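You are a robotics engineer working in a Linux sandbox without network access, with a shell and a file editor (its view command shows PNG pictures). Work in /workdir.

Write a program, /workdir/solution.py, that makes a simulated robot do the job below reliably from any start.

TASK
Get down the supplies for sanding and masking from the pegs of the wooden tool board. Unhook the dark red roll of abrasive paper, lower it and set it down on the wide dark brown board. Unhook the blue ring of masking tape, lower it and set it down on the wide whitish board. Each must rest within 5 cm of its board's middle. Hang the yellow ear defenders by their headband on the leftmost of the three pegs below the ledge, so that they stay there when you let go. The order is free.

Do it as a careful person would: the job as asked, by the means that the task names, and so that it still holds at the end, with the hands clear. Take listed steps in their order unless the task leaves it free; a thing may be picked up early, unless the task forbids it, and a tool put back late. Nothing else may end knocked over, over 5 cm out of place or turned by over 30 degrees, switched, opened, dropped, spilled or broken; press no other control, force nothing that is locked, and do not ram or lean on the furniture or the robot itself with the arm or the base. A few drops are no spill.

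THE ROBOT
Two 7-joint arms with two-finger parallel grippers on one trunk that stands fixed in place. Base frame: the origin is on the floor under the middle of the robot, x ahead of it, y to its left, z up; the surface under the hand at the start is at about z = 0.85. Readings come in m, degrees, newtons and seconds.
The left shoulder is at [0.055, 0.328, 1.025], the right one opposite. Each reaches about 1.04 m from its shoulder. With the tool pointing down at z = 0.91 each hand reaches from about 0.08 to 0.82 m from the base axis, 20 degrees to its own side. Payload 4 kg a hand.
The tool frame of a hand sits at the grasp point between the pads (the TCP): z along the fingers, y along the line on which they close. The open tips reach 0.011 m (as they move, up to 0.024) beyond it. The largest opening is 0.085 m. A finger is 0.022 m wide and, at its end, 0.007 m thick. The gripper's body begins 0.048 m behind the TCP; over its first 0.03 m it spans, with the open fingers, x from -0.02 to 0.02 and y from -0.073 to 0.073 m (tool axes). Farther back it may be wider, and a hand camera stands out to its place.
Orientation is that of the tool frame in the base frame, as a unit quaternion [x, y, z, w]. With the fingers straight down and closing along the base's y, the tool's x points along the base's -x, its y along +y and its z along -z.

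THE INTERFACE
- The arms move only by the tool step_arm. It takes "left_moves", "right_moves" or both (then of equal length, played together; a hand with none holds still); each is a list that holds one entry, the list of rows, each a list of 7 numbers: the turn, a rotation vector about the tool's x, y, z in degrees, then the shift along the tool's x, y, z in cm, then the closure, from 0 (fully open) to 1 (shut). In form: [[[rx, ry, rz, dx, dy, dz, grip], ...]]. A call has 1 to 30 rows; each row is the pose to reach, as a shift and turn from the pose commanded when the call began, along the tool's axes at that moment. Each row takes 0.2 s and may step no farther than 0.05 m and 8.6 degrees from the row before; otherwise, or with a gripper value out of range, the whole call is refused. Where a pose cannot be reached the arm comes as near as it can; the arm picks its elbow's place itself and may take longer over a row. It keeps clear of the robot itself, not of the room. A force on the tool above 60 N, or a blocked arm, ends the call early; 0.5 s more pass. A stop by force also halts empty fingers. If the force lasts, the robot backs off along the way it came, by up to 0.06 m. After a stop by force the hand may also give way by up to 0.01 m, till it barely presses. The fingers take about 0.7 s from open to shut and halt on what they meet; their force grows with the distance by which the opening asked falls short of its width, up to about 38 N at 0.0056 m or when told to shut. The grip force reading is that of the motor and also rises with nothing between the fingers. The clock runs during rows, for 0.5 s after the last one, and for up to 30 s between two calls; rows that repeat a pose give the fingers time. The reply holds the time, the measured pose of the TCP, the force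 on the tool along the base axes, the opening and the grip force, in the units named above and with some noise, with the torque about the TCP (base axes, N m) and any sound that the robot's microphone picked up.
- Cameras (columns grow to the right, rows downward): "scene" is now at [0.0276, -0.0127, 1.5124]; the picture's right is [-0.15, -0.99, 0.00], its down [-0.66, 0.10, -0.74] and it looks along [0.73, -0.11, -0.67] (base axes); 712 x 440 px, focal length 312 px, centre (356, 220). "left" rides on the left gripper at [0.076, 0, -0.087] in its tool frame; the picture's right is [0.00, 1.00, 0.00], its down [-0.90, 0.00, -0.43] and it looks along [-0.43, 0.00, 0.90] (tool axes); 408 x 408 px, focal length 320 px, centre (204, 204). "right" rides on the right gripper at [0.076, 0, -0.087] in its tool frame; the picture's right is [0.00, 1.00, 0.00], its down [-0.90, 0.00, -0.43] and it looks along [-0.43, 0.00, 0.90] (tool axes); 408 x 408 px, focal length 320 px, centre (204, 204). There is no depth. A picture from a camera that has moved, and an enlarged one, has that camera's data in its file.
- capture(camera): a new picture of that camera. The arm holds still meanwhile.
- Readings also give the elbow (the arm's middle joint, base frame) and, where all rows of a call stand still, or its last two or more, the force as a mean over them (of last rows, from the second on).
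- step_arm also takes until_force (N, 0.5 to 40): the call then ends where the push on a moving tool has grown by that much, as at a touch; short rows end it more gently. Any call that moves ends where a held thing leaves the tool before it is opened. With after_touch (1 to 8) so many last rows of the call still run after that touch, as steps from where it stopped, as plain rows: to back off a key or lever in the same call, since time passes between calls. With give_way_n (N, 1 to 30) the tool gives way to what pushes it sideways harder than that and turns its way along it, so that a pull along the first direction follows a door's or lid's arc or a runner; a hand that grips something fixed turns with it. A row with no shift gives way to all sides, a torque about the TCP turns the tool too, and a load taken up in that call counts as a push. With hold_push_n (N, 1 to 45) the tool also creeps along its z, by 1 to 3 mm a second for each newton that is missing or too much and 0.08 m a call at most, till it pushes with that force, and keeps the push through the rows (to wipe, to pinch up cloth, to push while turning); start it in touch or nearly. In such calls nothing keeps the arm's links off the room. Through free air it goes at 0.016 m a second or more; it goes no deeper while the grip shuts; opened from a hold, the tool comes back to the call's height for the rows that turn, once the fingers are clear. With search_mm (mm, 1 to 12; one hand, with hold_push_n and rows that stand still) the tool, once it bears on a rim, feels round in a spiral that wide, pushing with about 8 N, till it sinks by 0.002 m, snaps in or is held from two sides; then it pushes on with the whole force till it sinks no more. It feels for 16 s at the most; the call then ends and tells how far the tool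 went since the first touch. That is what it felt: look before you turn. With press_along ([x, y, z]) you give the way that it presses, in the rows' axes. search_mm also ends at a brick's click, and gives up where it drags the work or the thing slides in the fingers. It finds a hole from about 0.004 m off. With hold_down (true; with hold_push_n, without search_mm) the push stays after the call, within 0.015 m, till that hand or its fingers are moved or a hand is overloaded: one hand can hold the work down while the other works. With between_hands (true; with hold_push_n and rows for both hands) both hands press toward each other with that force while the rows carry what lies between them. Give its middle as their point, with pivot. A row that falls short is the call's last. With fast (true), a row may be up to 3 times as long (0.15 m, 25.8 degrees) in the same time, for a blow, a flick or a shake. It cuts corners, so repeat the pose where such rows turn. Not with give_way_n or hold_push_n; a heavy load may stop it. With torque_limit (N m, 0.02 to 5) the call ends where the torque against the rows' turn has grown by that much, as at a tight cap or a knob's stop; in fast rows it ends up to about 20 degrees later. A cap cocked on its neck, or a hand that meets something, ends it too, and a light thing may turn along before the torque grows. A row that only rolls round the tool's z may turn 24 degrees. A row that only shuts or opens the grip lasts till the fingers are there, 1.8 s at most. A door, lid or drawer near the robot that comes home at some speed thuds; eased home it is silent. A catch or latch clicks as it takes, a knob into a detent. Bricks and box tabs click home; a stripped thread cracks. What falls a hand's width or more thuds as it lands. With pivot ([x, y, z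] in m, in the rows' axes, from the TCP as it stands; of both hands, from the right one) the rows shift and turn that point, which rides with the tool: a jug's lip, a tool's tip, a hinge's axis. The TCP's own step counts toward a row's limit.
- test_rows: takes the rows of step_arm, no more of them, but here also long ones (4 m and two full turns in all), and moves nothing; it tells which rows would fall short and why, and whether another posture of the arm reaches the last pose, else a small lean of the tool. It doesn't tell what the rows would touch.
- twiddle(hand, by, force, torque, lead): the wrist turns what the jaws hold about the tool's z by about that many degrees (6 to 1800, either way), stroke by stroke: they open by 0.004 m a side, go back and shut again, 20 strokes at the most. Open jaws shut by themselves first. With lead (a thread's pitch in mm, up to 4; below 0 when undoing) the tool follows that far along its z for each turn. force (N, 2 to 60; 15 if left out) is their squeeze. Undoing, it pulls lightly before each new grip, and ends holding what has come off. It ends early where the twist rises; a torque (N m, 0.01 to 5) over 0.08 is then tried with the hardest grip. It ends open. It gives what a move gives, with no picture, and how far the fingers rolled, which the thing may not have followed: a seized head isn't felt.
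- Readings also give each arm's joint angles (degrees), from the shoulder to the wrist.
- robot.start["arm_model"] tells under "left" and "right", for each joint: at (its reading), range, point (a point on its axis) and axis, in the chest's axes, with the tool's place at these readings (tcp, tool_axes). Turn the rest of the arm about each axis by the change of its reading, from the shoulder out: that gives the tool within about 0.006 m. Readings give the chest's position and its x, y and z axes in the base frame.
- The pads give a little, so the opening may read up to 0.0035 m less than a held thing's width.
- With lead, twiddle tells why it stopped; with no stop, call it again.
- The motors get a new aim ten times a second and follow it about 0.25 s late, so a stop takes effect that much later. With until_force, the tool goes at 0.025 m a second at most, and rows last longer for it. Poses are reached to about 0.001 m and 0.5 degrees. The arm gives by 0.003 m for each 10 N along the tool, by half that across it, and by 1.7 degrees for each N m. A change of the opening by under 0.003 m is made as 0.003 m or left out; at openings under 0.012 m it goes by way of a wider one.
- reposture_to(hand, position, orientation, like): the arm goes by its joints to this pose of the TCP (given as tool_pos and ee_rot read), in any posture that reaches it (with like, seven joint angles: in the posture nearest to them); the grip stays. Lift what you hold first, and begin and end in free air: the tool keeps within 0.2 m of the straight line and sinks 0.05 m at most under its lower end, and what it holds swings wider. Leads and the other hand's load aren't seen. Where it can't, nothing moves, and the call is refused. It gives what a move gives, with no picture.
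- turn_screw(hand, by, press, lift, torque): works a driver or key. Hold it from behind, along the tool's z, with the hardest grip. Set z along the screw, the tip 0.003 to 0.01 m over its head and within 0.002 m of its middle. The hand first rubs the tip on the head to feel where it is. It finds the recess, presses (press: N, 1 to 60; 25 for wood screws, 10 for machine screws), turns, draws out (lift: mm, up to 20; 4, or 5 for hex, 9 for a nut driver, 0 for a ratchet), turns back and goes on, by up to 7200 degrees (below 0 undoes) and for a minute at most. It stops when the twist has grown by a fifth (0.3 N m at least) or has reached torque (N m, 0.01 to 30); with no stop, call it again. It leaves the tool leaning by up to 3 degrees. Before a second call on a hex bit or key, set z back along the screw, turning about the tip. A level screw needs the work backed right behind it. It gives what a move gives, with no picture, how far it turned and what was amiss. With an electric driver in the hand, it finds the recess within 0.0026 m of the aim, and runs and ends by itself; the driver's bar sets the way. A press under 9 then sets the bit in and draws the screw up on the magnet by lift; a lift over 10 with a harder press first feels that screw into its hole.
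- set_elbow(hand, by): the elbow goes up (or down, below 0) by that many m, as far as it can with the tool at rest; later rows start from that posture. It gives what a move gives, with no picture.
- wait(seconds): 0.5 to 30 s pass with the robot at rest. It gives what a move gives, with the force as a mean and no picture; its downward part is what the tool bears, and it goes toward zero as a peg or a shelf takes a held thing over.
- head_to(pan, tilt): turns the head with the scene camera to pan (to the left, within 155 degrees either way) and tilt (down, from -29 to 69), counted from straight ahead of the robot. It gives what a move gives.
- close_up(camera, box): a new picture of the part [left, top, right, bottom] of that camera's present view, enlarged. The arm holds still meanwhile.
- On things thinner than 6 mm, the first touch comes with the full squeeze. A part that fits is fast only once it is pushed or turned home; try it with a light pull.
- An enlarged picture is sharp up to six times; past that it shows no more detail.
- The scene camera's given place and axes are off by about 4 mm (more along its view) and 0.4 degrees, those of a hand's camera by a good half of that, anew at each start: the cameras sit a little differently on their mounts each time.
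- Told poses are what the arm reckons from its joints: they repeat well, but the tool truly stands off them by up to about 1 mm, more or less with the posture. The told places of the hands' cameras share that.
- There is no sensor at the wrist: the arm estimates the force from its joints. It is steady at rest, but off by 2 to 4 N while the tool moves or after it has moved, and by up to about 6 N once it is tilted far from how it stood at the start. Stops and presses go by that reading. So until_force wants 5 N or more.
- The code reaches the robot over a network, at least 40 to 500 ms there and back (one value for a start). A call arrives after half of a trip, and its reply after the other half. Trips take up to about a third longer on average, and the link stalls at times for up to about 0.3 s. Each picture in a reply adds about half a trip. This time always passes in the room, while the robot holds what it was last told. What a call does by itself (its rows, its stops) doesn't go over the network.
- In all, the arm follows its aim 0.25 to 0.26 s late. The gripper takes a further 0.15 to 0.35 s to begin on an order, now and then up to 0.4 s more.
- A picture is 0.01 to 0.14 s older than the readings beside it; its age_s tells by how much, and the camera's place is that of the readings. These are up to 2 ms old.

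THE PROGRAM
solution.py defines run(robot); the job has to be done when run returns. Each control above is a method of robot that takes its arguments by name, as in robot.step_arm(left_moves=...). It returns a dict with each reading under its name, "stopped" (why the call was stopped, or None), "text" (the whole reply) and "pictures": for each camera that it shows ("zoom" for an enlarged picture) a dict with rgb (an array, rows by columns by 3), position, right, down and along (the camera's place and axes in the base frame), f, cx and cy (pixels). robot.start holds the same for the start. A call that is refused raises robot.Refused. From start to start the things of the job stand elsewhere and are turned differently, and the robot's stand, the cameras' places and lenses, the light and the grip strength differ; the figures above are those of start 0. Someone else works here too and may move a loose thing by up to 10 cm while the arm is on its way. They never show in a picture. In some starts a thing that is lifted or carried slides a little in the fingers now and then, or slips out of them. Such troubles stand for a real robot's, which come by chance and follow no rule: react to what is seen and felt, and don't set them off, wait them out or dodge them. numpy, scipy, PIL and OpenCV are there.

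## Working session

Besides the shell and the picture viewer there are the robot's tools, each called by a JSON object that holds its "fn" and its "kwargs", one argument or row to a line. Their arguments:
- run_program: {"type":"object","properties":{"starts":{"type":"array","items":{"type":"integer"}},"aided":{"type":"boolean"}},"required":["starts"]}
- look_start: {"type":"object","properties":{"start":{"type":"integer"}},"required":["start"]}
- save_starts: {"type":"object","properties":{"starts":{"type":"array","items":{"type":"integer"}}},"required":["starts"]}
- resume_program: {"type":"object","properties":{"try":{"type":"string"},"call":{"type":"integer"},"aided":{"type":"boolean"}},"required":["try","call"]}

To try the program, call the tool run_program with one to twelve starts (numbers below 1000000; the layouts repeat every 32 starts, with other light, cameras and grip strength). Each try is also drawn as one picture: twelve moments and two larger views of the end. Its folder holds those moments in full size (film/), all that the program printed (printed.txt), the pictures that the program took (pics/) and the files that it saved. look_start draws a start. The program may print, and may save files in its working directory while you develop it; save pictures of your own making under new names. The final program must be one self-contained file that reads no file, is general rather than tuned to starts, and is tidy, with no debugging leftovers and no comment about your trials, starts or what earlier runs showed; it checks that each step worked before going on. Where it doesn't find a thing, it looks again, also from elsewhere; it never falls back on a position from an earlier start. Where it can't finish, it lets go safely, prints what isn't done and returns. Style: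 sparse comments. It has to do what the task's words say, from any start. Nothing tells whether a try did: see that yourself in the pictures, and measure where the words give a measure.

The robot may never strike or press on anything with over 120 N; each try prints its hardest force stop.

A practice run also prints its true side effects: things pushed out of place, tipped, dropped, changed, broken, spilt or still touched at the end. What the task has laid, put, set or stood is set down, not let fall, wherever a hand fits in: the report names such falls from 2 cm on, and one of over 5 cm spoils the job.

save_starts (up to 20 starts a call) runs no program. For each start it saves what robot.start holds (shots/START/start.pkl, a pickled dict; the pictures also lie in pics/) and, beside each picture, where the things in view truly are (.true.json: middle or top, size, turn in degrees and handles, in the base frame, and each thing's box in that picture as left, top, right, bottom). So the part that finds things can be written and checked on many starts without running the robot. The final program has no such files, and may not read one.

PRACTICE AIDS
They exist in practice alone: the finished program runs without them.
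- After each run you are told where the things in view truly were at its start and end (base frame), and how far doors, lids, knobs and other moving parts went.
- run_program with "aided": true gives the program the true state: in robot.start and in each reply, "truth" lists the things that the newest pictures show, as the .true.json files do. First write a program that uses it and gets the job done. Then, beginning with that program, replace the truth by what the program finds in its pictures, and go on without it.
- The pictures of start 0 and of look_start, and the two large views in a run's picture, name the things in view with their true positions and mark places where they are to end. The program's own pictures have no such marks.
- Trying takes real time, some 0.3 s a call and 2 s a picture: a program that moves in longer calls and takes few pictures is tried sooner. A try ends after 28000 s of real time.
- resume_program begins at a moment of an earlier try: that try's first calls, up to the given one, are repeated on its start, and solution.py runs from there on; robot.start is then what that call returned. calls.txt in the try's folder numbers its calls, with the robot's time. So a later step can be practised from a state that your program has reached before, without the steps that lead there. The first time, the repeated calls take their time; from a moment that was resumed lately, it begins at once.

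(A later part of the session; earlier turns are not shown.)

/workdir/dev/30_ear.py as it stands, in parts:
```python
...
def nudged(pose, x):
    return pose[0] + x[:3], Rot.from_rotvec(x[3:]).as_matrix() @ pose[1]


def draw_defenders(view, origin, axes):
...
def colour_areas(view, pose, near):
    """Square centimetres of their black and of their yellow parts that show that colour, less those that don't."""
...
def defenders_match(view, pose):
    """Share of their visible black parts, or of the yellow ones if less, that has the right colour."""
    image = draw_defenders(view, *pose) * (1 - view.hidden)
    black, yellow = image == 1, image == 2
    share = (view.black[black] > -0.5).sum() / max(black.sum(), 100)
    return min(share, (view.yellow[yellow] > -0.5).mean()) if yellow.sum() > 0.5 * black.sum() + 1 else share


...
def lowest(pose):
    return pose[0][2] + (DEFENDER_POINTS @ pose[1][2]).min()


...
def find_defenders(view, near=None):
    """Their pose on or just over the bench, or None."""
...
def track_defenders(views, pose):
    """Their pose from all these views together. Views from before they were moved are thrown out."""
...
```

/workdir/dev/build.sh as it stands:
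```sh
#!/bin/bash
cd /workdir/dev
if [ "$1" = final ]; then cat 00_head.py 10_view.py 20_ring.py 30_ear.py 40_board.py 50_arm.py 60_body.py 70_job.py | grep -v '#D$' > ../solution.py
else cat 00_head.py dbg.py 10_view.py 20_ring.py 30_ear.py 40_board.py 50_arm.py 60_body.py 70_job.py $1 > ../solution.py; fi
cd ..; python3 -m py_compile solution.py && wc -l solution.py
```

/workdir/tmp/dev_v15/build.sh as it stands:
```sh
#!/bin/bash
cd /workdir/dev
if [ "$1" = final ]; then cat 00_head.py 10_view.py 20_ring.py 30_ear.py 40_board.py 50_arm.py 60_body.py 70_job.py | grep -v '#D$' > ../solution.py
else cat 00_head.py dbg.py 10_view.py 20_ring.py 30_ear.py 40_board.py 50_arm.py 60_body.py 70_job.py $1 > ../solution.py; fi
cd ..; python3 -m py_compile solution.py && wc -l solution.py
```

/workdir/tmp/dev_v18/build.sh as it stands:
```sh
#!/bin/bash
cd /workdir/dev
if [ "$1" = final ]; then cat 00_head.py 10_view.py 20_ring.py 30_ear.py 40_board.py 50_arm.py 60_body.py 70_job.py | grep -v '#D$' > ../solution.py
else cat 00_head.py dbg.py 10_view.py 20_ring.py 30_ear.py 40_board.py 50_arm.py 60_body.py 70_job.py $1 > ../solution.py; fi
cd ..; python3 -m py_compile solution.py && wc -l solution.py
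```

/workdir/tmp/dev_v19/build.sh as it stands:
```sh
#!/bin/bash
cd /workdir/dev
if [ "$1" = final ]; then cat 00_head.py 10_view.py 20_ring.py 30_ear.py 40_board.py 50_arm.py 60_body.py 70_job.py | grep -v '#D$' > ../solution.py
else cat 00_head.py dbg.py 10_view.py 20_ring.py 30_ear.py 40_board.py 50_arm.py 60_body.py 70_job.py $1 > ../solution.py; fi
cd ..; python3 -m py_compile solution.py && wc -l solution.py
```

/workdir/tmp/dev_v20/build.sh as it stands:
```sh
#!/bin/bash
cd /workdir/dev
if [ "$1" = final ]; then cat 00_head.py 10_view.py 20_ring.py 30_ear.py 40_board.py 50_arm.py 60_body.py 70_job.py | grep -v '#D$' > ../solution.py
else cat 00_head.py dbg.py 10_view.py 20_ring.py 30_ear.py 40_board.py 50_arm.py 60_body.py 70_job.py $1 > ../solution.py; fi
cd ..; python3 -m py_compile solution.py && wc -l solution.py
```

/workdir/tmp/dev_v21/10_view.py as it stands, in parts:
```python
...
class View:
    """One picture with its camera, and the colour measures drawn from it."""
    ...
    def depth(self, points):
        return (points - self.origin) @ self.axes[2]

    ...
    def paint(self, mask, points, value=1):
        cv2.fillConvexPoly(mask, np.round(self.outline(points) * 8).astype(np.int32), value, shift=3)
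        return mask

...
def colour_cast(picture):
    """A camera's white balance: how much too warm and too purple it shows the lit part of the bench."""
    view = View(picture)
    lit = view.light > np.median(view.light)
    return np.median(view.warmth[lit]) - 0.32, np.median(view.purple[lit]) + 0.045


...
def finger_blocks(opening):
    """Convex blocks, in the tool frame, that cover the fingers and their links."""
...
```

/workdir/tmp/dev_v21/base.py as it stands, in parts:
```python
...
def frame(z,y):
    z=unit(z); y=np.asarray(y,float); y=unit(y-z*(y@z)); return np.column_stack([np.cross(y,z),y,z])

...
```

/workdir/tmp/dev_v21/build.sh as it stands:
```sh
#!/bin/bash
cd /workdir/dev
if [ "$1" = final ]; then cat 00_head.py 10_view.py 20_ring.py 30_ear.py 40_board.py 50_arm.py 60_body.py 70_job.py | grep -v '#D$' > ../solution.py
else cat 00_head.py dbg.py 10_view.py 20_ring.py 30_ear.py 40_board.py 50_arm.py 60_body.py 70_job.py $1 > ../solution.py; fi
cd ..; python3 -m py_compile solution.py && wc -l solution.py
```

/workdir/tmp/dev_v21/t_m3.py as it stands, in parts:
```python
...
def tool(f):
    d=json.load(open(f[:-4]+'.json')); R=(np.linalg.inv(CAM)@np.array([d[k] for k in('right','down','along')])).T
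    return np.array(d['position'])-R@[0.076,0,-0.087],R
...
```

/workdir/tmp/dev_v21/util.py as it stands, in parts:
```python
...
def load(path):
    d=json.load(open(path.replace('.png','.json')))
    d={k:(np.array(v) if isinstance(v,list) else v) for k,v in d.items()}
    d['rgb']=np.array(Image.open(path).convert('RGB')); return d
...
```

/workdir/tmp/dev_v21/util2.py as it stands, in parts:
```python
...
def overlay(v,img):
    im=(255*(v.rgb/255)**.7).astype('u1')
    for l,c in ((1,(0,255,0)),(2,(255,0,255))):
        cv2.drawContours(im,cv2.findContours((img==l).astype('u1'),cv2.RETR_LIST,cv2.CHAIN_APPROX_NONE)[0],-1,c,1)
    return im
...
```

View /workdir/tmp/m25.png

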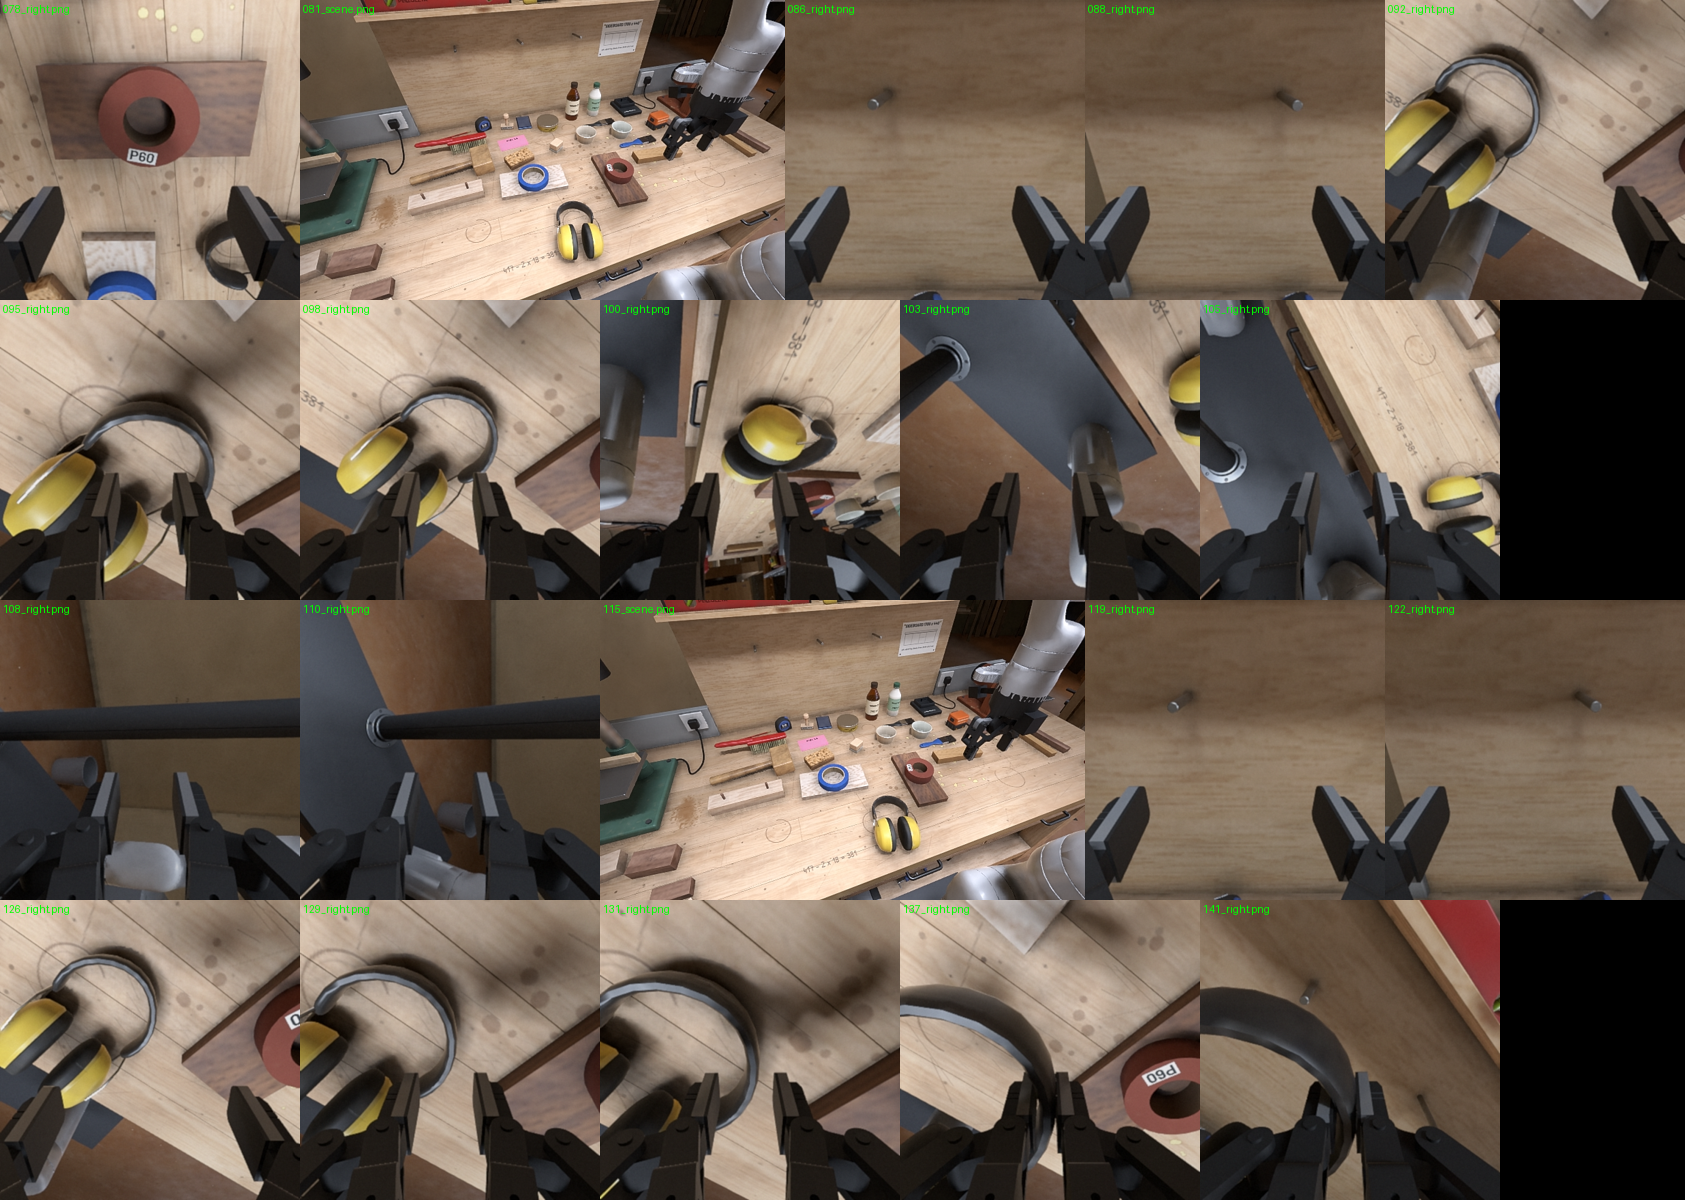

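```bash
cd /workdir && ls dev; cat dev/dbg.py; cat runs/034_start25/pics/095_right.json; ls runs/034_start25/film
```

```text
00_head.py
10_view.py
20_ring.py
30_ear.py
40_board.py
50_arm.py
60_body.py
70_job.py
aided.py
base.py
build.sh
dbg.py
exp1.py
exp2.py
exp3.py
exp4.py
exp5.py
exp6.py
exp7.py
kin.py
mont.py
show.sh
stats.sh
t_b1.py
t_b2.py
t_b3.py
t_b4.py
t_b5.py
t_b6.py
t_b7.py
t_b8.py
t_cal.py
t_carve.py
t_d1.py
t_d2.py
t_feat.py
t_feat2.py
t_find.py
t_h1.py
t_m1.py
t_m2.py
t_m3.py
t_m4.py
t_m5.py
t_m6.py
t_plan.py
t_ring.py
util.py
util2.py
util3.py
import sys  #D
np.set_printoptions(precision=4, suppress=True, linewidth=250, legacy='1.25')  #D
_LOG = []  #D
def log(*a):  #D
    if not _LOG: _LOG.append(open('log.txt', 'w'))  #D
    print(*a, file=_LOG[0], flush=True)  #D
{"position": [0.4748, -0.2504, 1.0375], "right": [0.5636, -0.8143, -0.1383], "down": [-0.6519, -0.5414, 0.531], "along": [-0.5073, -0.2092, -0.836], "f": 320.3, "cx": 204.0, "cy": 204.0, "age_s": 0.025}00_0s.png
01_15s.png
02_49s.png
03_68s.png
04_82s.png
05_112s.png
06_135s.png
07_171s.png
08_202s.png
09_236s.png
10_292s.png
11_322s.png
```

```bash
cd /workdir && cat dev/70_job.py | sed -n 95,160p; cat dev/show.sh dev/stats.sh
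```

```text
            views.append(self.look(hand))
        tip, clarity = find_peg(views, self.peg - X * 0.02, (0.04, 0.02, 0.02))
        log('tip', tip, clarity, 'was', self.peg)  #D
        self.slide(hand, self.pose(hand)[0] - X * 0.05)
        if clarity < 0.06:
            raise Trouble('the leftmost peg is not seen bare')
        self.peg = tip

    # ---- taking hold and letting go

    def make_room(self, hand):
        self.overview = None
        self.park(HANDS[1 - HANDS.index(hand)])

    def choose(self, options, hands, view, own):
        """The easiest of the (cost, pose, grasp, gap, goal poses) options, as a plan for one hand."""
        crowd = view.clutter * (1 - cv2.dilate(own, np.ones((9, 9))))
        best = np.inf, None
        for (cost, pose, grasp, gap, goals), hand in product(options, hands):
            p, R = placed(pose, grasp)
            arm = self.arms[hand]
            cost += 0.7 * arm.effort(p, R) + 0.3 * (arm.effort(p - R[:, 2] * 0.16, R) + arm.effort(p + Z * 0.07, R))
            cost += 6 * sum(apart((p, R), failed) < 0.03 for failed in self.failed_grasps)
            if cost >= best[0]:
                continue
            cost += min(min(arm.effort(*placed(goal, grasp)) for goal in goals), 12)
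            if p[2] < BENCH + 0.2:
                balls = p + HAND_BALLS[2:, :3] @ R.T
                room = np.minimum(balls[:, 2] - BENCH, self.peg[0] + 0.07 - balls[:, 0]) - HAND_BALLS[2:, 3]
                fingers = np.array(list(product((-0.012, 0, 0.012), np.linspace(-1, 1, 7) * (gap / 2 + 0.022), [0.02])))
                cost += 200 * max(0.01 - room.min(), 0) + 3 * view.sample(crowd, p + fingers @ R.T)[0].mean()
            if cost < best[0]:
                best = cost, Plan(hand, pose, grasp, gap)
        if best[1] is None:
            raise Trouble('it is out of reach')
        log('plan', round(best[0], 2), best[1].hand, *placed(best[1].pose, best[1].grasp)[1].T[1:])  #D
        return best[1]

    def take(self, plan, replan, track):
        """Close in on a thing in stages, looking again at each, and shut the fingers on it."""
        hand, guess, stage, stages, views = plan.hand, plan.pose, 0, (0.15, 0.08, 0.04), []
        self.make_room(hand)
        for _ in range(12):
            p, R = placed(plan.pose, plan.grasp)
            self.reach(hand, p - R[:, 2] * stages[stage], R)
            views = views[-3:] + [self.look(hand)]
            pose = track(views, guess)
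            guess = pose or guess
            if pose is not None and apart(pose, plan.pose) < 0.022:
                plan, stage = plan._replace(pose=pose), stage + 1
                if stage == len(stages):
                    break
                if stage == 1:
                    self.grip(hand, plan.gap + 0.02)
            elif stage:
                stage = 0  # a close view is too narrow to tell where a thing has gone
            elif pose is None:
                raise Trouble('it is no longer where it was')
            else:
                plan = replan(pose, [hand], views[-1])
        else:
            raise Trouble('it does not keep still')
        p, R = placed(plan.pose, plan.grasp)
        self.slide(hand, p - R[:, 2] * 0.036, R)
        self.failed_grasps.append((p, R))
        if self.feel(hand, p, R, 7, 0.006) > 0.006:
#!/bin/bash
# condensed log
f=$(ls $1/log.txt $1/*/log.txt $1/printed.txt 2>/dev/null | head -1)
sed -E "s/ \{'stopped in row.*//; s/ \{'left_mean.*//; s/array//g; s/ +/ /g; s/: the force on the tool changed.*//; s/ \{'hardest press.*/ HP/" $f | cut -c1-${2:-210}
#!/bin/bash
# margins in a batch
for r in runs/$1_start*; do f=$r/log.txt
echo $(basename $r) B: $(grep '^board' $f | sed -E 's/^[^(]*\(([0-9.-]+),.*/\1/' | cut -c1-4) R: $(grep '^follow' $f | sed -E 's/.*\] ([0-9.]+) from.*/\1/' | sort -n | head -1) T: $(grep '^tip' $f | sed -E 's/.*\] ([0-9.]+) was.*/\1/' | cut -c1-4) H: $(grep '^held' $f | awk '{print $NF}' | sort -n | head -1) P: $(grep '^on_peg' $f | sed -E 's/on_peg \[ *([-0-9.]+) .*\] ([0-9.]+) .*/\1:\2/')
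done
```

```bash
cd /workdir && cat dev/util.py dev/util2.py dev/util3.py | head -120; cat dev/t_d2.py | head -60; cat dev/exp4.py
```

```text
import json, numpy as np
from PIL import Image
def load(path):
    d=json.load(open(path.replace('.png','.json')))
    d={k:(np.array(v) if isinstance(v,list) else v) for k,v in d.items()}
    d['rgb']=np.array(Image.open(path).convert('RGB')); return d
def ray(p,u,v):
    d=p['along']+p['right']*(u-p['cx'])/p['f']+p['down']*(v-p['cy'])/p['f']; return d/np.linalg.norm(d)
def tri(L):
    A=np.zeros((3,3));b=np.zeros(3)
    for p,u,v in L:
        d=ray(p,u,v);M=np.eye(3)-np.outer(d,d);A+=M;b+=M@p['position']
    x=np.linalg.solve(A,b)
    return x,[np.linalg.norm(np.cross(x-p['position'],ray(p,u,v))) for p,u,v in L]
import sys,time,pickle,glob; sys.path.insert(0,'dev')
from util import load,Image,json
def handview(f,w=.085):
    v=View(load(f))
    if 'left' in f or 'right' in f:
        c,s=.9015,.4327
        y=v.axes[0]; z=c*v.axes[2]-s*v.axes[1]; R=np.column_stack([np.cross(y,z),y,z]); p=v.origin-R@[.076,0,-.087]
        v.tool=(p,R)
        for b in finger_blocks(w): v.paint(v.hidden,p+b@R.T)
    return v
def overlay(v,img):
    im=(255*(v.rgb/255)**.7).astype('u1')
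    for l,c in ((1,(0,255,0)),(2,(255,0,255))):
        cv2.drawContours(im,cv2.findContours((img==l).astype('u1'),cv2.RETR_LIST,cv2.CHAIN_APPROX_NONE)[0],-1,c,1)
    return im
np.set_printoptions(precision=4,suppress=True,linewidth=200,legacy='1.25')
for f in ('00_head','dbg','10_view','20_ring','30_ear','40_board','50_arm','60_body','util2'): exec(open(f'/workdir/dev/{f}.py').read())
import os
def log(*a):
    global LB; LB=a
SHOTS=sorted(int(s) for s in os.listdir('/workdir/shots'))
def shot(s):
    st=pickle.load(open(f'/workdir/shots/{s}/start.pkl','rb'))
    class R:
        start=st
        @staticmethod
        def capture(camera): return {'pictures':st['pictures']}
    b=Body(R); v=b.look('scene')
    T={t['name']:t for t in json.load(open(f'/workdir/shots/{s}/pics/000_scene.true.json'))['things']}
    return v,T,b
def parked_view(f,s):
    _,T,b=shot(s); b.now=dict(b.now)
    for h in HANDS: b.now[h+'_joint angles']=[-20,-10,7,91,1,99,27]
    class R:
        @staticmethod
        def capture(camera): return {'pictures':{'scene':load(f)}}
    b.robot=R
    return b.look('scene'),T,b
def run_scenes():
    for f in sorted(glob.glob('/workdir/runs/00[78]_start*/pics/*_scene.png')):
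        s=int(f.split('start')[1].split('/')[0]); n=int(os.path.basename(f)[:3])
        if 0<n<150 and not (s in (0,4) and n>100): yield (f[14:].replace('/pics',''),*parked_view(f,s)[:2])
exec(open('/workdir/dev/util3.py').read())
import re, time, subprocess
CAM=np.array([[0,1,0],[-0.903,0,-0.430],[-0.430,0,0.903]])
import functools
@functools.lru_cache(None)
def cast_of(s,cam):
    return colour_cast(load(f'/workdir/shots/{s}/pics/000_{cam}.png')) if not os.environ.get('RAW') else (0,0)
def run_cast(f):
    return cast_of(int(f.split('start')[1].split('/')[0]),'left' if 'left' in f else 'right' if 'right' in f else 'scene')
def hand_view(f,width):
    v=View(load(f),run_cast(f)); R=(np.linalg.inv(CAM)@v.axes).T; p=v.origin-R@[0.076,0,-0.087]
    for block in finger_blocks(width):
        part=p+block@R.T; part=part[v.depth(part)>0.005]
        if len(part)>3: v.paint(v.hidden,part)
    return v,p
def nums(s): return [float(x) for x in re.findall(r'-?\d+\.\d*',s)]
def sequences(run):
    L=subprocess.run(['dev/show.sh',run,'200'],capture_output=True,text=True).stdout.splitlines()
    pics=[f for f in sorted(glob.glob(run+'/pics/*.png')) if ('left' in f or 'right' in f)]
    P=[]
    for f in pics:
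        d=json.load(open(f[:-4]+'.json')); R=(np.linalg.inv(CAM)@np.array([d[k] for k in('right','down','along')])).T
        P.append(np.array(d['position'])-R@[0.076,0,-0.087])
    seqs=[];k=0;w=0.085;at=None
    for l in L:
        if l.startswith('tip'): seqs.append([]); w=0.085
        if l.startswith('grip') and ' 0.03 ' in l: w=0.03
        if l.startswith('go'): at=nums(l)[:3]
        if l.startswith('play'): at=nums(l)[3:6]
        if l.startswith('track') and seqs:
            for j in range(k,len(pics)):
                if np.linalg.norm(P[j]-at)<0.004: k=j+1; n=nums(l); seqs[-1].append((pics[j],w,np.array(n[:3]),np.array(n[3:6]),np.array(n[6:9]))); break
    return [s for s in seqs if s]
OUT=[]
def log(*a): OUT.append(a)
if __name__=='__main__':
  for run in sys.argv[1:]:
    for seq in sequences(run):
        print(run,len(seq)); views=[]; pose=seq[0][2],frame(seq[0][4],seq[0][3])
        for f,w,o,y,z in seq[:6]:
            views=views[-3:]+[hand_view(f,w)[0]]; OUT.clear(); t=time.time()
            pose=track_defenders(views,pose) or pose
            for a in OUT:
                if a[0]=='refit': print('   ',os.path.basename(f)[:3],a[1],a[2],a[3],np.round([p[2] for p in a[4]],3),end='')
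            print(' ->',pose[0],np.round(pose[1][:,2],2),'old',o,round(time.time()-t,1))


# test harness: lets go of the load once, part way through a carry
_play, _sweep, _carry = Body.play, Body.sweep, Job.carry
_S = {'n': 0, 'last': None, 'arm': False, 'done': False}
def carry(self, hand, cargo):
    if cargo is not _S['last']:
        _S['last'] = cargo; _S['n'] += 1
    _carry(self, hand, cargo)
def sweep(self, hand, *a):
    _S['arm'] = self.load[hand] is not None and _S['n'] in _S['which'] and not _S.get(_S['n'])
    try: _sweep(self, hand, *a)
    finally: _S['arm'] = False
def play(self, hand, path, touch=None):
    if _S['arm']:
        _S['arm'] = False; _S[_S['n']] = True
        k = max(1, int(len(path) * _S['rng'].random()))
        _play(self, hand, path[:k])
        log('INJECT drop at', self.pose(hand)[0])
        self.call('step_arm', **{hand + '_moves': [[[0] * 6 + [0.4]] * 4]})
        self.call('step_arm', **{hand + '_moves': [[[0] * 6 + [1.0]] * 4]})
        return _play(self, hand, path[k:k + 2] or path[-1:])
    return _play(self, hand, path, touch)
Body.play, Body.sweep, Job.carry = play, sweep, carry
_run = run
def run(robot):
    _S['rng'] = np.random.default_rng(int(np.asarray(robot.start['pictures']['scene']['rgb']).sum()))
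    _S['which'] = (3, 4)
    _run(robot)
```

```bash
cd /workdir && sed -n '/^def refit_defenders/,/^def fit_held_band/p' dev/30_ear.py; cat > dev/t_k1.py <<'E'
exec(open('/workdir/dev/util3.py').read()); exec(open('/workdir/dev/70_job.py').read())
import time
CAM=np.array([[0,1,0],[-0.903,0,-0.430],[-0.430,0,0.903]])
def hv(run,name,width):
    cam=name.split('_')[1]
    v=View(load(f'{run}/pics/{name}.png'),colour_cast(load(f'{run}/pics/000_{cam}.png')))
    if cam=='scene': return v
    R=(np.linalg.inv(CAM)@v.axes).T; p=v.origin-R@[0.076,0,-0.087]; v.tool=p,R
    for block in finger_blocks(width):
        part=p+block@R.T; part=part[v.depth(part)>0.005]
        if len(part)>3: v.paint(v.hidden,part)
    return v
def log(*a):
    if VERB: print('     ',*a)
VERB=True
if __name__=='__main__':
    run='runs/034_start25'
    pose=find_defenders(hv(run,'081_scene',0)); print(pose[0],pose[1][:,1])
    t=find_defenders(hv(run,'115_scene',0)); print('later',t[0],t[1][:,1])
    views=[];ims=[]
    for n,w in (('092',.085),('095',.03),('098',.03),('100',.03),('103',.03),('105',.03),('108',.03),('110',.03)):
        v=hv(run,n+'_right',w); views=views[-3:]+[v]
        r=track_defenders(views,pose); pose=r or pose
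        print(n,v.tool[0],r is not None,pose[0],pose[1][:,1],pose[1][:,2],len(views),defenders_match(v,pose),colour_areas(v,pose,pose[0]),'true',defenders_match(v,t),colour_areas(v,t,t[0]))
        ims.append(overlay(v,draw_defenders(v,*pose)))
    Image.fromarray(np.vstack([np.hstack(ims[:4]),np.hstack(ims[4:])])).save('tmp/k1.png')
E
python3 dev/t_k1.py
```

```text
def refit_defenders(views, pose):
    """At rest on the bare bench unless another pose is clearly the better one."""
    flat = fit_lying(views, pose)
    raised = flat[0] + 0.025 * unit(views[-1].origin - flat[0]), flat[1]
    fits = [flat] + [fit_loose(views, start, True) for start in (pose, raised)]
    scores = [defenders_score(views, fit, pose[0]) for fit in fits]
    log('refit', len(views), np.round(scores, 1), [round(min(defenders_match(v, fit) for v in views), 2) for fit in fits], [fit[0] for fit in fits])  #D
    scores[0] += 0.07 * abs(scores[0])
    return fits[np.argmax(scores)]


def find_defenders(view, near=None):
    """Their pose on or just over the bench, or None."""
    def evidence(pose):
        areas = colour_areas(view, pose, pose[0])
        return min(areas @ [2, 1], 5 * areas.min())

    count, _, stats, middles = cv2.connectedComponentsWithStats(view.mask('yellow'))
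    fits = []
    for i in 1 + np.argsort(-stats[1:count, cv2.CC_STAT_AREA])[:8]:
        cup = view.at_height(middles[i], BENCH + 0.05)
        area = stats[i, cv2.CC_STAT_AREA] * (view.depth(cup) / view.f) ** 2
        if 3e-4 < area < 0.012 and 0.16 < cup[0] < 1.05 and (near is None or np.linalg.norm(cup - near) < 0.3):
            for side, height, offsets, tries in ((0, 0.05, (-0.043, 0.043), 3), (1, 0.11, (0,), 1)):
                cup = view.at_height(middles[i], BENCH + height)
                guesses = [lying(*(cup + turn(Z, yaw) @ [offset, CUP_DROP, 0])[:2], yaw, side)
                           for yaw in range(0, 360, 15) for offset in offsets]
                guesses.sort(key=lambda pose: -defenders_score([view], pose, cup))
                fits += [fit_lying([view], pose) for pose in guesses[:tries]]
    if not fits:
        return None
    pose = refit_defenders([view], max(fits, key=evidence))
    log('defenders', pose[0], pose[1][:, 1], pose[1][:, 2], round(defenders_match(view, pose), 2), colour_areas(view, pose, pose[0]), evidence(pose))  #D
    return pose if defenders_match(view, pose) > 0.55 and evidence(pose) > 40 else None


def track_defenders(views, pose):
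    """Their pose from all these views together. Views from before they were moved are thrown out."""
    while True:
        seen = refit_defenders(views, pose)
        log('track', seen[0], seen[1][:, 1], seen[1][:, 2], [round(defenders_match(view, seen), 2) for view in views])  #D
        if min(defenders_match(view, seen) for view in views) > 0.68 and defenders_score(views, seen, seen[0]) > 30:
            return seen
        if len(views) == 1:
            return find_defenders(views[0], pose[0])
        del views[:-1]


def fit_held_band(view, tool, held):
      refit 1 [183.5 184.5 182.8] [0.9, 0.91, 0.9] [array([ 0.3488, -0.2464,  0.876 ]), array([ 0.3487, -0.246 ,  0.8761]), array([ 0.3493, -0.2447,  0.8766])]
      defenders [ 0.3488 -0.2464  0.876 ] [ 0.9455 -0.2698 -0.1822] [ 0.1752 -0.05    0.9833] 0.9 [57.7275 68.0473] 183.50226755776976
[ 0.3488 -0.2464  0.876 ] [ 0.9455 -0.2698 -0.1822]
      refit 1 [197.3 197.4 190.8] [0.92, 0.92, 0.89] [array([ 0.3533, -0.3004,  0.876 ]), array([ 0.3533, -0.3004,  0.8761]), array([ 0.3492, -0.2976,  0.8827])]
      defenders [ 0.3533 -0.3004  0.876 ] [ 0.9513 -0.2488 -0.1822] [ 0.1763 -0.0461  0.9833] 0.92 [64.3083 68.6976] 197.31422624215514
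later [ 0.3533 -0.3004  0.876 ] [ 0.9513 -0.2488 -0.1822]
      refit 1 [119.3 119.3 119.1] [0.96, 0.95, 0.95] [array([ 0.3522, -0.2444,  0.876 ]), array([ 0.3529, -0.2445,  0.8771]), array([ 0.3529, -0.2446,  0.8771])]
      track [ 0.3522 -0.2444  0.876 ] [ 0.9511 -0.2496 -0.1822] [ 0.1763 -0.0463  0.9833] [0.96]
092 [ 0.4062 -0.2968  1.0299] True [ 0.3522 -0.2444  0.876 ] [ 0.9511 -0.2496 -0.1822] [ 0.1763 -0.0463  0.9833] 1 0.9579986833443055 [40.6115 36.1135] true 0.021420866081060256 [-40.5752 -43.7347]
      refit 2 [18.4 19.4 16.8] [0.09, 0.09, 0.09] [array([ 0.352 , -0.2443,  0.876 ]), array([ 0.3522, -0.2443,  0.8776]), array([ 0.3537, -0.2449,  0.8846])]
      track [ 0.352  -0.2443  0.876 ] [ 0.9518 -0.2468 -0.1822] [ 0.1764 -0.0457  0.9833] [0.95, 0.09]
      refit 1 [-27.7  -8.3  -3.9] [0.19, 0.29, 0.48] [array([ 0.2789, -0.2375,  0.876 ]), array([ 0.3013, -0.2362,  0.9018]), array([ 0.2997, -0.2587,  0.9074])]
      track [ 0.2997 -0.2587  0.9074] [ 0.5032 -0.6858 -0.5257] [ 0.6483 -0.1027  0.7545] [0.48]
      refit 1 [52.2 52.7 52.9] [0.88, 0.88, 0.9] [array([ 0.2016, -0.2552,  0.876 ]), array([ 0.2005, -0.255 ,  0.8772]), array([ 0.198 , -0.2565,  0.8942])]
      defenders [ 0.2016 -0.2552  0.876 ] [-0.9455  0.27   -0.1822] [-0.1752  0.05    0.9833] 0.88 [ 4.357 43.441] 21.785144715513674
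095 [ 0.398  -0.2906  0.9611] False [ 0.3522 -0.2444  0.876 ] [ 0.9511 -0.2496 -0.1822] [ 0.1763 -0.0463  0.9833] 1 0.08532453637660485 [-36.7498  -7.7043] true 0.7792702849882012 [ 9.6188 24.2239]
      refit 2 [65.8 -0.7 65.8] [0.9, 0.25, 0.9] [array([ 0.3572, -0.2999,  0.876 ]), array([ 0.2966, -0.2415,  0.9008]), array([ 0.3574, -0.3001,  0.8768])]
      track [ 0.3572 -0.2999  0.876 ] [ 0.9507 -0.2508 -0.1822] [ 0.1762 -0.0465  0.9833] [0.9, 0.93]
098 [ 0.4106 -0.2943  1.0297] True [ 0.3572 -0.2999  0.876 ] [ 0.9507 -0.2508 -0.1822] [ 0.1762 -0.0465  0.9833] 2 0.9303423848878394 [27.2935 33.9141] true 0.8466065845135184 [22.1068 31.2255]
      refit 3 [110.  110.1 110. ] [0.9, 0.9, 0.9] [array([ 0.3561, -0.2996,  0.876 ]), array([ 0.3561, -0.2998,  0.8759]), array([ 0.3562, -0.2994,  0.876 ])]
      track [ 0.3561 -0.2996  0.876 ] [ 0.9548 -0.2349 -0.1822] [ 0.177  -0.0435  0.9833] [0.9, 0.91, 0.92]
100 [ 0.1868 -0.1243  1.0436] True [ 0.3561 -0.2996  0.876 ] [ 0.9548 -0.2349 -0.1822] [ 0.177  -0.0435  0.9833] 3 0.917002688172043 [62.0095 68.7554] true 0.9105458221024259 [62.993  67.4489]
      refit 4 [93.6 93.8 93.7] [0.9, 0.91, 0.9] [array([ 0.3563, -0.2998,  0.876 ]), array([ 0.3563, -0.2997,  0.8759]), array([ 0.3563, -0.3   ,  0.8761])]
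      track [ 0.3563 -0.2998  0.876 ] [ 0.9533 -0.241  -0.1822] [ 0.1767 -0.0447  0.9833] [0.9, 0.91, 0.91, 0.96]
103 [ 0.1553 -0.1072  1.1378] True [ 0.3563 -0.2998  0.876 ] [ 0.9533 -0.241  -0.1822] [ 0.1767 -0.0447  0.9833] 4 0.956078431372549 [11.6817 21.2834] true 0.8734038672017512 [10.7689 18.7946]
      refit 4 [98.8 98.8 98.8] [0.92, 0.92, 0.92] [array([ 0.3559, -0.2995,  0.876 ]), array([ 0.3559, -0.2997,  0.876 ]), array([ 0.3559, -0.2996,  0.8761])]
      track [ 0.3559 -0.2995  0.876 ] [ 0.9537 -0.2392 -0.1822] [ 0.1768 -0.0443  0.9833] [0.92, 0.92, 0.94, 0.94]
105 [ 0.0496 -0.1705  1.148 ] True [ 0.3559 -0.2995  0.876 ] [ 0.9537 -0.2392 -0.1822] [ 0.1768 -0.0443  0.9833] 4 0.9445709946848899 [19.7532 32.783 ] true 0.9099702380952381 [18.8343 31.7234]
      refit 4 [77.4 77.4 77.4] [0.0, 0.0, 0.0] [array([ 0.3555, -0.3   ,  0.876 ]), array([ 0.3557, -0.2996,  0.876 ]), array([ 0.3548, -0.2998,  0.8764])]
      track [ 0.3555 -0.3     0.876 ] [ 0.9527 -0.2432 -0.1822] [ 0.1766 -0.0451  0.9833] [0.92, 0.94, 0.94, 0.0]
      refit 1 [0. 0. 0.] [0.0, 0.0, 0.0] [array([ 0.3559, -0.2995,  0.876 ]), array([ 0.3558, -0.2995,  0.876 ]), array([ 0.3431, -0.2938,  0.8967])]
      track [ 0.3559 -0.2995  0.876 ] [ 0.9537 -0.2392 -0.1822] [ 0.1768 -0.0443  0.9833] [0.0]
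108 [ 0.1561 -0.1297  1.0967] False [ 0.3559 -0.2995  0.876 ] [ 0.9537 -0.2392 -0.1822] [ 0.1768 -0.0443  0.9833] 1 0.0 [0. 0.] true 0.0 [0. 0.]
      refit 2 [0. 0. 0.] [0.0, 0.0, 0.0] [array([ 0.3559, -0.2995,  0.876 ]), array([ 0.3558, -0.2995,  0.876 ]), array([ 0.3481, -0.2882,  0.8969])]
      track [ 0.3559 -0.2995  0.876 ] [ 0.9537 -0.2392 -0.1822] [ 0.1768 -0.0443  0.9833] [0.0, 0.0]
      refit 1 [0. 0. 0.] [0.0, 0.0, 0.0] [array([ 0.3559, -0.2995,  0.876 ]), array([ 0.3558, -0.2995,  0.876 ]), array([ 0.3481, -0.2882,  0.8969])]
      track [ 0.3559 -0.2995  0.876 ] [ 0.9537 -0.2392 -0.1822] [ 0.1768 -0.0443  0.9833] [0.0]
110 [ 0.1859 -0.0624  1.1102] False [ 0.3559 -0.2995  0.876 ] [ 0.9537 -0.2392 -0.1822] [ 0.1768 -0.0443  0.9833] 1 0.0 [0. 0.] true 0.0 [0. 0.]
```

View /workdir/tmp/k1.png

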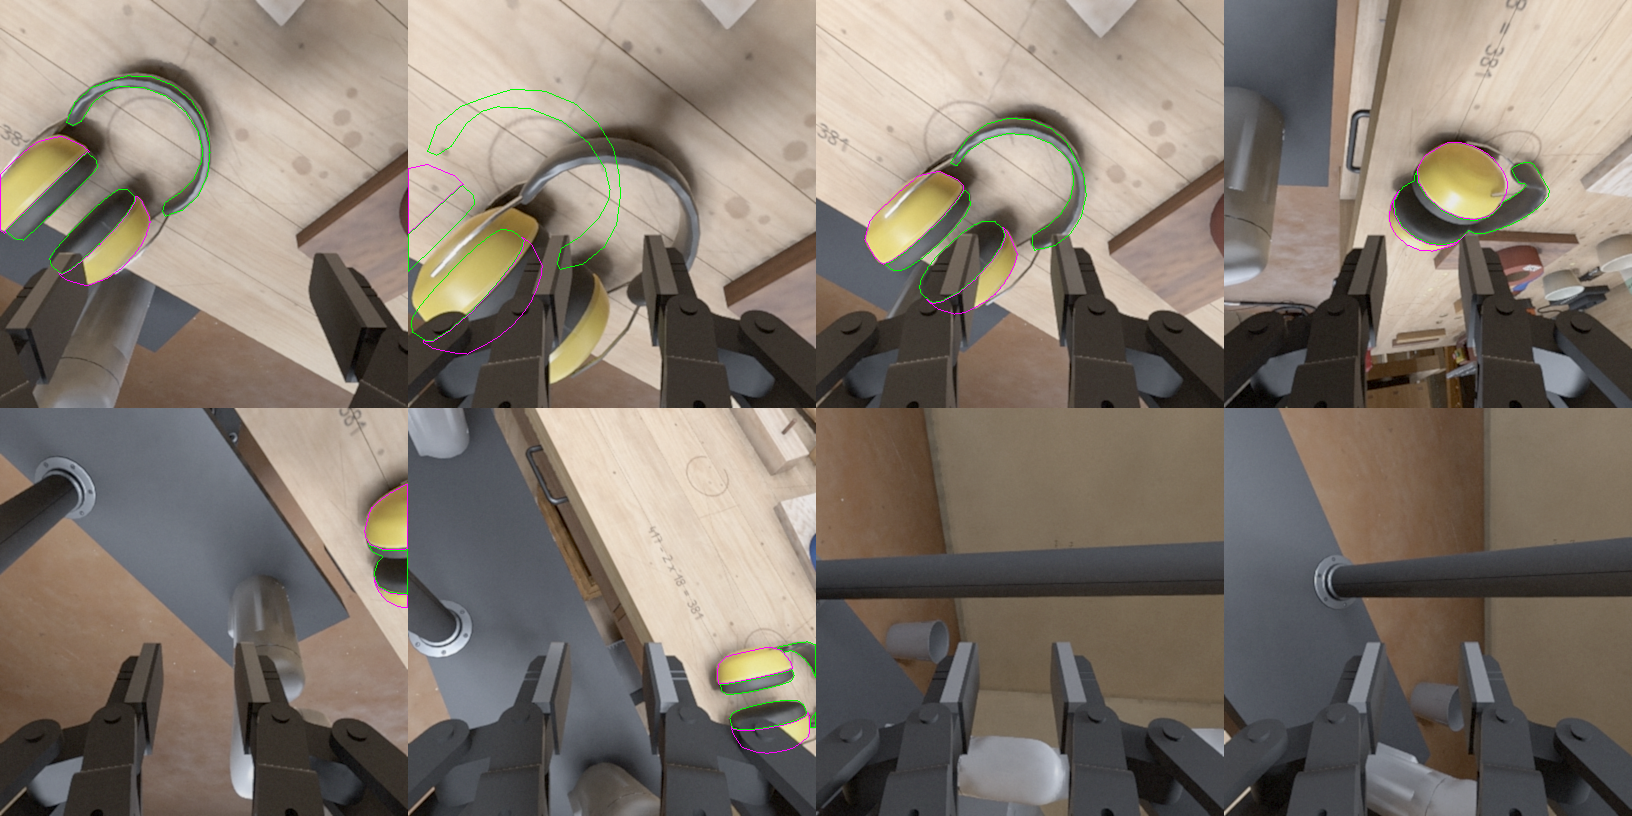

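```bash
cd /workdir && dev/build.sh
```

```text
1428 solution.py
```

{"fn": "run_program", "kwargs": {
  "starts": [25],
  "aided": false
}}

```text
start 25: the program ran to its end; ended at 247 s after 102 calls; force stops 0; side effects: none; picture: runs/035_start25/film.png
truly, at the start (base frame, m): abrasive roll middle [0.92, -0.25, 1.207], turned -78.0 degrees; walnut board middle [0.469, -0.477, 0.861], turned 175.0 degrees; masking tape middle [0.922, 0.0, 1.194], turned -103.0 degrees; ash board middle [0.55, -0.17, 0.86], turned -96.0 degrees; ear defenders middle [0.319, -0.238, 0.891], turned -105.0 degrees; left peg top [0.96, 0.0, 1.229], turned -90.0 degrees; walnut offcut middle [0.33, 0.32, 0.862], turned -90.0 degrees; walnut block middle [0.43, 0.38, 0.867], turned -96.0 degrees; ash offcut middle [0.265, 0.29, 0.862], turned -60.0 degrees; ash block middle [0.45, 0.52, 0.867], turned -82.0 degrees; left dowel middle [0.57, 0.2, 0.898], slid to 0.0 (shut 0.0, open 0.014); dowelled rail middle [0.57, 0.13, 0.87], turned -90.0 degrees; right dowel middle [0.57, 0.06, 0.898], slid to 0.0 (shut 0.0, open 0.014); felt polishing block middle [0.7, -0.32, 0.871], turned -57.0 degrees; middle bench drawer middle [0.429, -0.375, 0.695], slid to 0.0 (shut 0.0, open 0.36); sanding block middle [0.68, -0.15, 0.865], turned -73.0 degrees
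truly, at the end (base frame, m): abrasive roll middle [0.467, -0.48, 0.89], turned 161.0 degrees; walnut board middle [0.469, -0.477, 0.861], turned 175.0 degrees; masking tape middle [0.549, -0.171, 0.882], turned -91.0 degrees; ash board middle [0.55, -0.17, 0.86], turned -96.0 degrees; ear defenders middle [0.939, 0.0, 1.143], turned -82.0 degrees; left peg top [0.96, 0.0, 1.229], turned -90.0 degrees; walnut offcut middle [0.33, 0.32, 0.862], turned -90.0 degrees; ash offcut middle [0.265, 0.29, 0.862], turned -60.0 degrees; walnut block middle [0.43, 0.38, 0.867], turned -96.0 degrees; ash block middle [0.45, 0.52, 0.867], turned -82.0 degrees
truly, parts that move: left dowel slides from 0 (shut) to 14 (open) mm: 0 at the start, 0 to 0 on the way, 0 at the end; right dowel slides from 0 (shut) to 14 (open) mm: 0 at the start, 0 to 0 on the way, 0 at the end; middle bench drawer slides from 0 (shut) to 360 (open) mm: 0 at the start, 0 to 0 on the way, 0 at the end
All done.
```

```bash
cd /workdir && cat > dev/t_k2.py <<'E'
exec(open('/workdir/dev/t_k1.py').read().split("if __name__")[0])
VERB=False
run='runs/034_start25'
rng=np.random.default_rng(1)
p0=find_defenders(hv(run,'081_scene',0))
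for k in range(6):
    pose=nudged(p0,rng.normal(size=6)*[.001,.001,0,0,0,.01]); views=[]; w=0.03+rng.normal()*0.0007
    print('--',round(w,4))
    for n in ('092','095','098','100','103','105','108','110'):
        v=hv(run,n+'_right',.085 if n=='092' else w); views=views[-3:]+[v]
        r=track_defenders(views,pose); pose=r or pose
        print(n,r is not None,np.round(pose[0],3),np.round(pose[1][:,1],2),np.round(pose[1][:,2],2),len(views),round(defenders_match(v,pose),2),np.round(colour_areas(v,pose,pose[0])))
        if n=='098' and pose[0][0]>0.3: break
E
time python3 dev/t_k2.py
```

```text
-- 0.0296
092 True [ 0.352 -0.244  0.876] [ 0.95 -0.25 -0.18] [ 0.18 -0.05  0.98] 1 0.96 [41. 36.]
095 False [ 0.352 -0.244  0.876] [ 0.95 -0.25 -0.18] [ 0.18 -0.05  0.98] 1 0.08 [-37.  -8.]
098 True [ 0.357 -0.3    0.876] [ 0.95 -0.25 -0.18] [ 0.18 -0.05  0.98] 2 0.93 [27. 34.]
-- 0.0299
092 True [ 0.352 -0.244  0.876] [ 0.95 -0.25 -0.18] [ 0.18 -0.05  0.98] 1 0.96 [41. 36.]
095 False [ 0.352 -0.244  0.876] [ 0.95 -0.25 -0.18] [ 0.18 -0.05  0.98] 1 0.09 [-37.  -8.]
098 True [ 0.357 -0.3    0.876] [ 0.95 -0.25 -0.18] [ 0.18 -0.05  0.98] 2 0.93 [27. 34.]
-- 0.03
092 True [ 0.352 -0.244  0.876] [ 0.95 -0.25 -0.18] [ 0.18 -0.05  0.98] 1 0.96 [41. 36.]
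095 False [ 0.352 -0.244  0.876] [ 0.95 -0.25 -0.18] [ 0.18 -0.05  0.98] 1 0.09 [-37.  -8.]
098 True [ 0.357 -0.3    0.876] [ 0.95 -0.25 -0.18] [ 0.18 -0.05  0.98] 2 0.93 [27. 34.]
-- 0.0297
092 True [ 0.352 -0.244  0.876] [ 0.95 -0.25 -0.18] [ 0.18 -0.05  0.98] 1 0.96 [41. 36.]
095 False [ 0.352 -0.244  0.876] [ 0.95 -0.25 -0.18] [ 0.18 -0.05  0.98] 1 0.09 [-37.  -8.]
098 True [ 0.357 -0.3    0.876] [ 0.95 -0.25 -0.18] [ 0.18 -0.05  0.98] 2 0.93 [27. 34.]
-- 0.0305
092 True [ 0.352 -0.244  0.876] [ 0.95 -0.25 -0.18] [ 0.18 -0.05  0.98] 1 0.96 [41. 36.]
095 False [ 0.352 -0.244  0.876] [ 0.95 -0.25 -0.18] [ 0.18 -0.05  0.98] 1 0.09 [-37.  -8.]
098 True [ 0.357 -0.3    0.876] [ 0.95 -0.25 -0.18] [ 0.18 -0.05  0.98] 1 0.93 [27. 34.]
-- 0.0295
092 True [ 0.352 -0.244  0.876] [ 0.95 -0.25 -0.18] [ 0.18 -0.05  0.98] 1 0.96 [41. 36.]
095 False [ 0.352 -0.244  0.876] [ 0.95 -0.25 -0.18] [ 0.18 -0.05  0.98] 1 0.08 [-37.  -8.]
098 True [ 0.357 -0.3    0.876] [ 0.95 -0.25 -0.18] [ 0.18 -0.05  0.98] 2 0.93 [27. 34.]
real	0m22.971s
user	0m22.997s
sys	0m0.100s
```

```bash
cd /workdir && cat > dev/t_k3.py <<'E'
exec(open('/workdir/dev/t_k1.py').read().split("if __name__")[0])
run='runs/034_start25'
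for n in ('092','095','098','100','103','105','108','110'):
    p,R=hv(run,n+'_right',.03).tool
    print(n,p,R[:,2],R[:,1],'aim',p+0.15*R[:,2])
E
python3 dev/t_k3.py; sed -n 70,90p runs/034_start25/calls.txt; cat runs/034_start25/printed.txt; diff runs/034_start25/solution.py tmp/final_v22.py && echo same
```

```text
092 [ 0.4062 -0.2968  1.0299] [-0.1721  0.0478 -0.9838] [ 0.5452 -0.8273 -0.1356] aim [ 0.3804 -0.2896  0.8823]
095 [ 0.398  -0.2906  0.9611] [-0.1777  0.0439 -0.9829] [ 0.5636 -0.8143 -0.1383] aim [ 0.3714 -0.284   0.8137]
098 [ 0.4106 -0.2943  1.0297] [-0.1738  0.0503 -0.9833] [ 0.5713 -0.8084 -0.1422] aim [ 0.3846 -0.2868  0.8822]
100 [ 0.1868 -0.1243  1.0436] [ 0.2714 -0.4618 -0.8443] [0.9497 0.2705 0.1574] aim [ 0.2275 -0.1935  0.9169]
103 [ 0.1553 -0.1072  1.1378] [-0.197  -0.1147 -0.9735] [ 0.7624 -0.6422 -0.0787] aim [ 0.1258 -0.1244  0.9917]
105 [ 0.0496 -0.1705  1.148 ] [ 0.4393  0.5113 -0.7384] [ 0.873  -0.437   0.2168] aim [ 0.1155 -0.0938  1.0373]
108 [ 0.1561 -0.1297  1.0967] [-0.902   0.3737 -0.2155] [-0.1582  0.178   0.9712] aim [ 0.0208 -0.0737  1.0644]
110 [ 0.1859 -0.0624  1.1102] [-0.8266  0.0121 -0.5625] [-0.534   0.2982  0.7911] aim [ 0.0619 -0.0606  1.0259]
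70 170.9 s reposture_to
71 171.4 s capture
72 174.3 s step_arm
73 176.1 s step_arm
74 176.4 s capture
75 180.5 s step_arm
76 181.1 s capture
77 185.8 s reposture_to
78 186.3 s capture
79 190.3 s reposture_to
80 190.7 s capture
81 195.0 s reposture_to
82 195.4 s capture
83 202.2 s reposture_to
84 202.6 s capture
85 206.3 s reposture_to
86 206.7 s capture
87 210.6 s step_arm
88 213.5 s wait
89 223.5 s reposture_to
90 223.9 s capture
ear defenders onto the leftmost peg: it is out of reach
All done.
same
```

```bash
cd /workdir && cat > dev/t_k2.py <<'E'
exec(open('/workdir/dev/t_k1.py').read().split("if __name__")[0])
VERB=False
run='runs/034_start25'
V={n:hv(run,n+'_right',.085 if n=='092' else .03) for n in ('092','095','098','100','103','105','108','110')}
pose=(np.array([0.2016,-0.2552,0.876]),frame(np.array([-0.1752,0.05,0.9833]),np.array([-0.9455,0.27,-0.1822])))
views=[V['095']]
for n in list(V)[2:]:
    v=V[n]; views=views[-3:]+[v]
    r=track_defenders(views,pose); pose=r or pose
    print(n,r is not None,np.round(pose[0],3),np.round(pose[1][:,1],2),np.round(pose[1][:,2],2),len(views),round(defenders_match(v,pose),2),np.round(colour_areas(v,pose,pose[0])),'lowest',round(lowest(pose),3))
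ims=[np.hstack([V[n].rgb,np.dstack([np.clip(V[n].yellow,0,1)*255,np.clip(V[n].black,0,1)*255,V[n].hidden*90]).astype('u1')]) for n in ('095','098')]
Image.fromarray(np.hstack(ims)).save('tmp/k1.png')
E
time python3 dev/t_k2.py
```

```text
098 True [ 0.201 -0.256  0.876] [-0.95  0.26 -0.18] [-0.18  0.05  0.98] 2 0.92 [41. 51.] lowest 0.85
100 True [ 0.354 -0.302  0.876] [ 0.95 -0.26 -0.18] [ 0.18 -0.05  0.98] 1 0.92 [64. 69.] lowest 0.85
103 True [ 0.355 -0.301  0.876] [ 0.95 -0.26 -0.18] [ 0.18 -0.05  0.98] 2 0.93 [12. 21.] lowest 0.85
105 True [ 0.356 -0.3    0.876] [ 0.95 -0.24 -0.18] [ 0.18 -0.04  0.98] 3 0.95 [20. 32.] lowest 0.85
108 False [ 0.356 -0.3    0.876] [ 0.95 -0.24 -0.18] [ 0.18 -0.04  0.98] 1 0.0 [0. 0.] lowest 0.85
110 False [ 0.356 -0.3    0.876] [ 0.95 -0.24 -0.18] [ 0.18 -0.04  0.98] 1 0.0 [0. 0.] lowest 0.85
real	0m7.967s
user	0m8.052s
sys	0m0.111s
```

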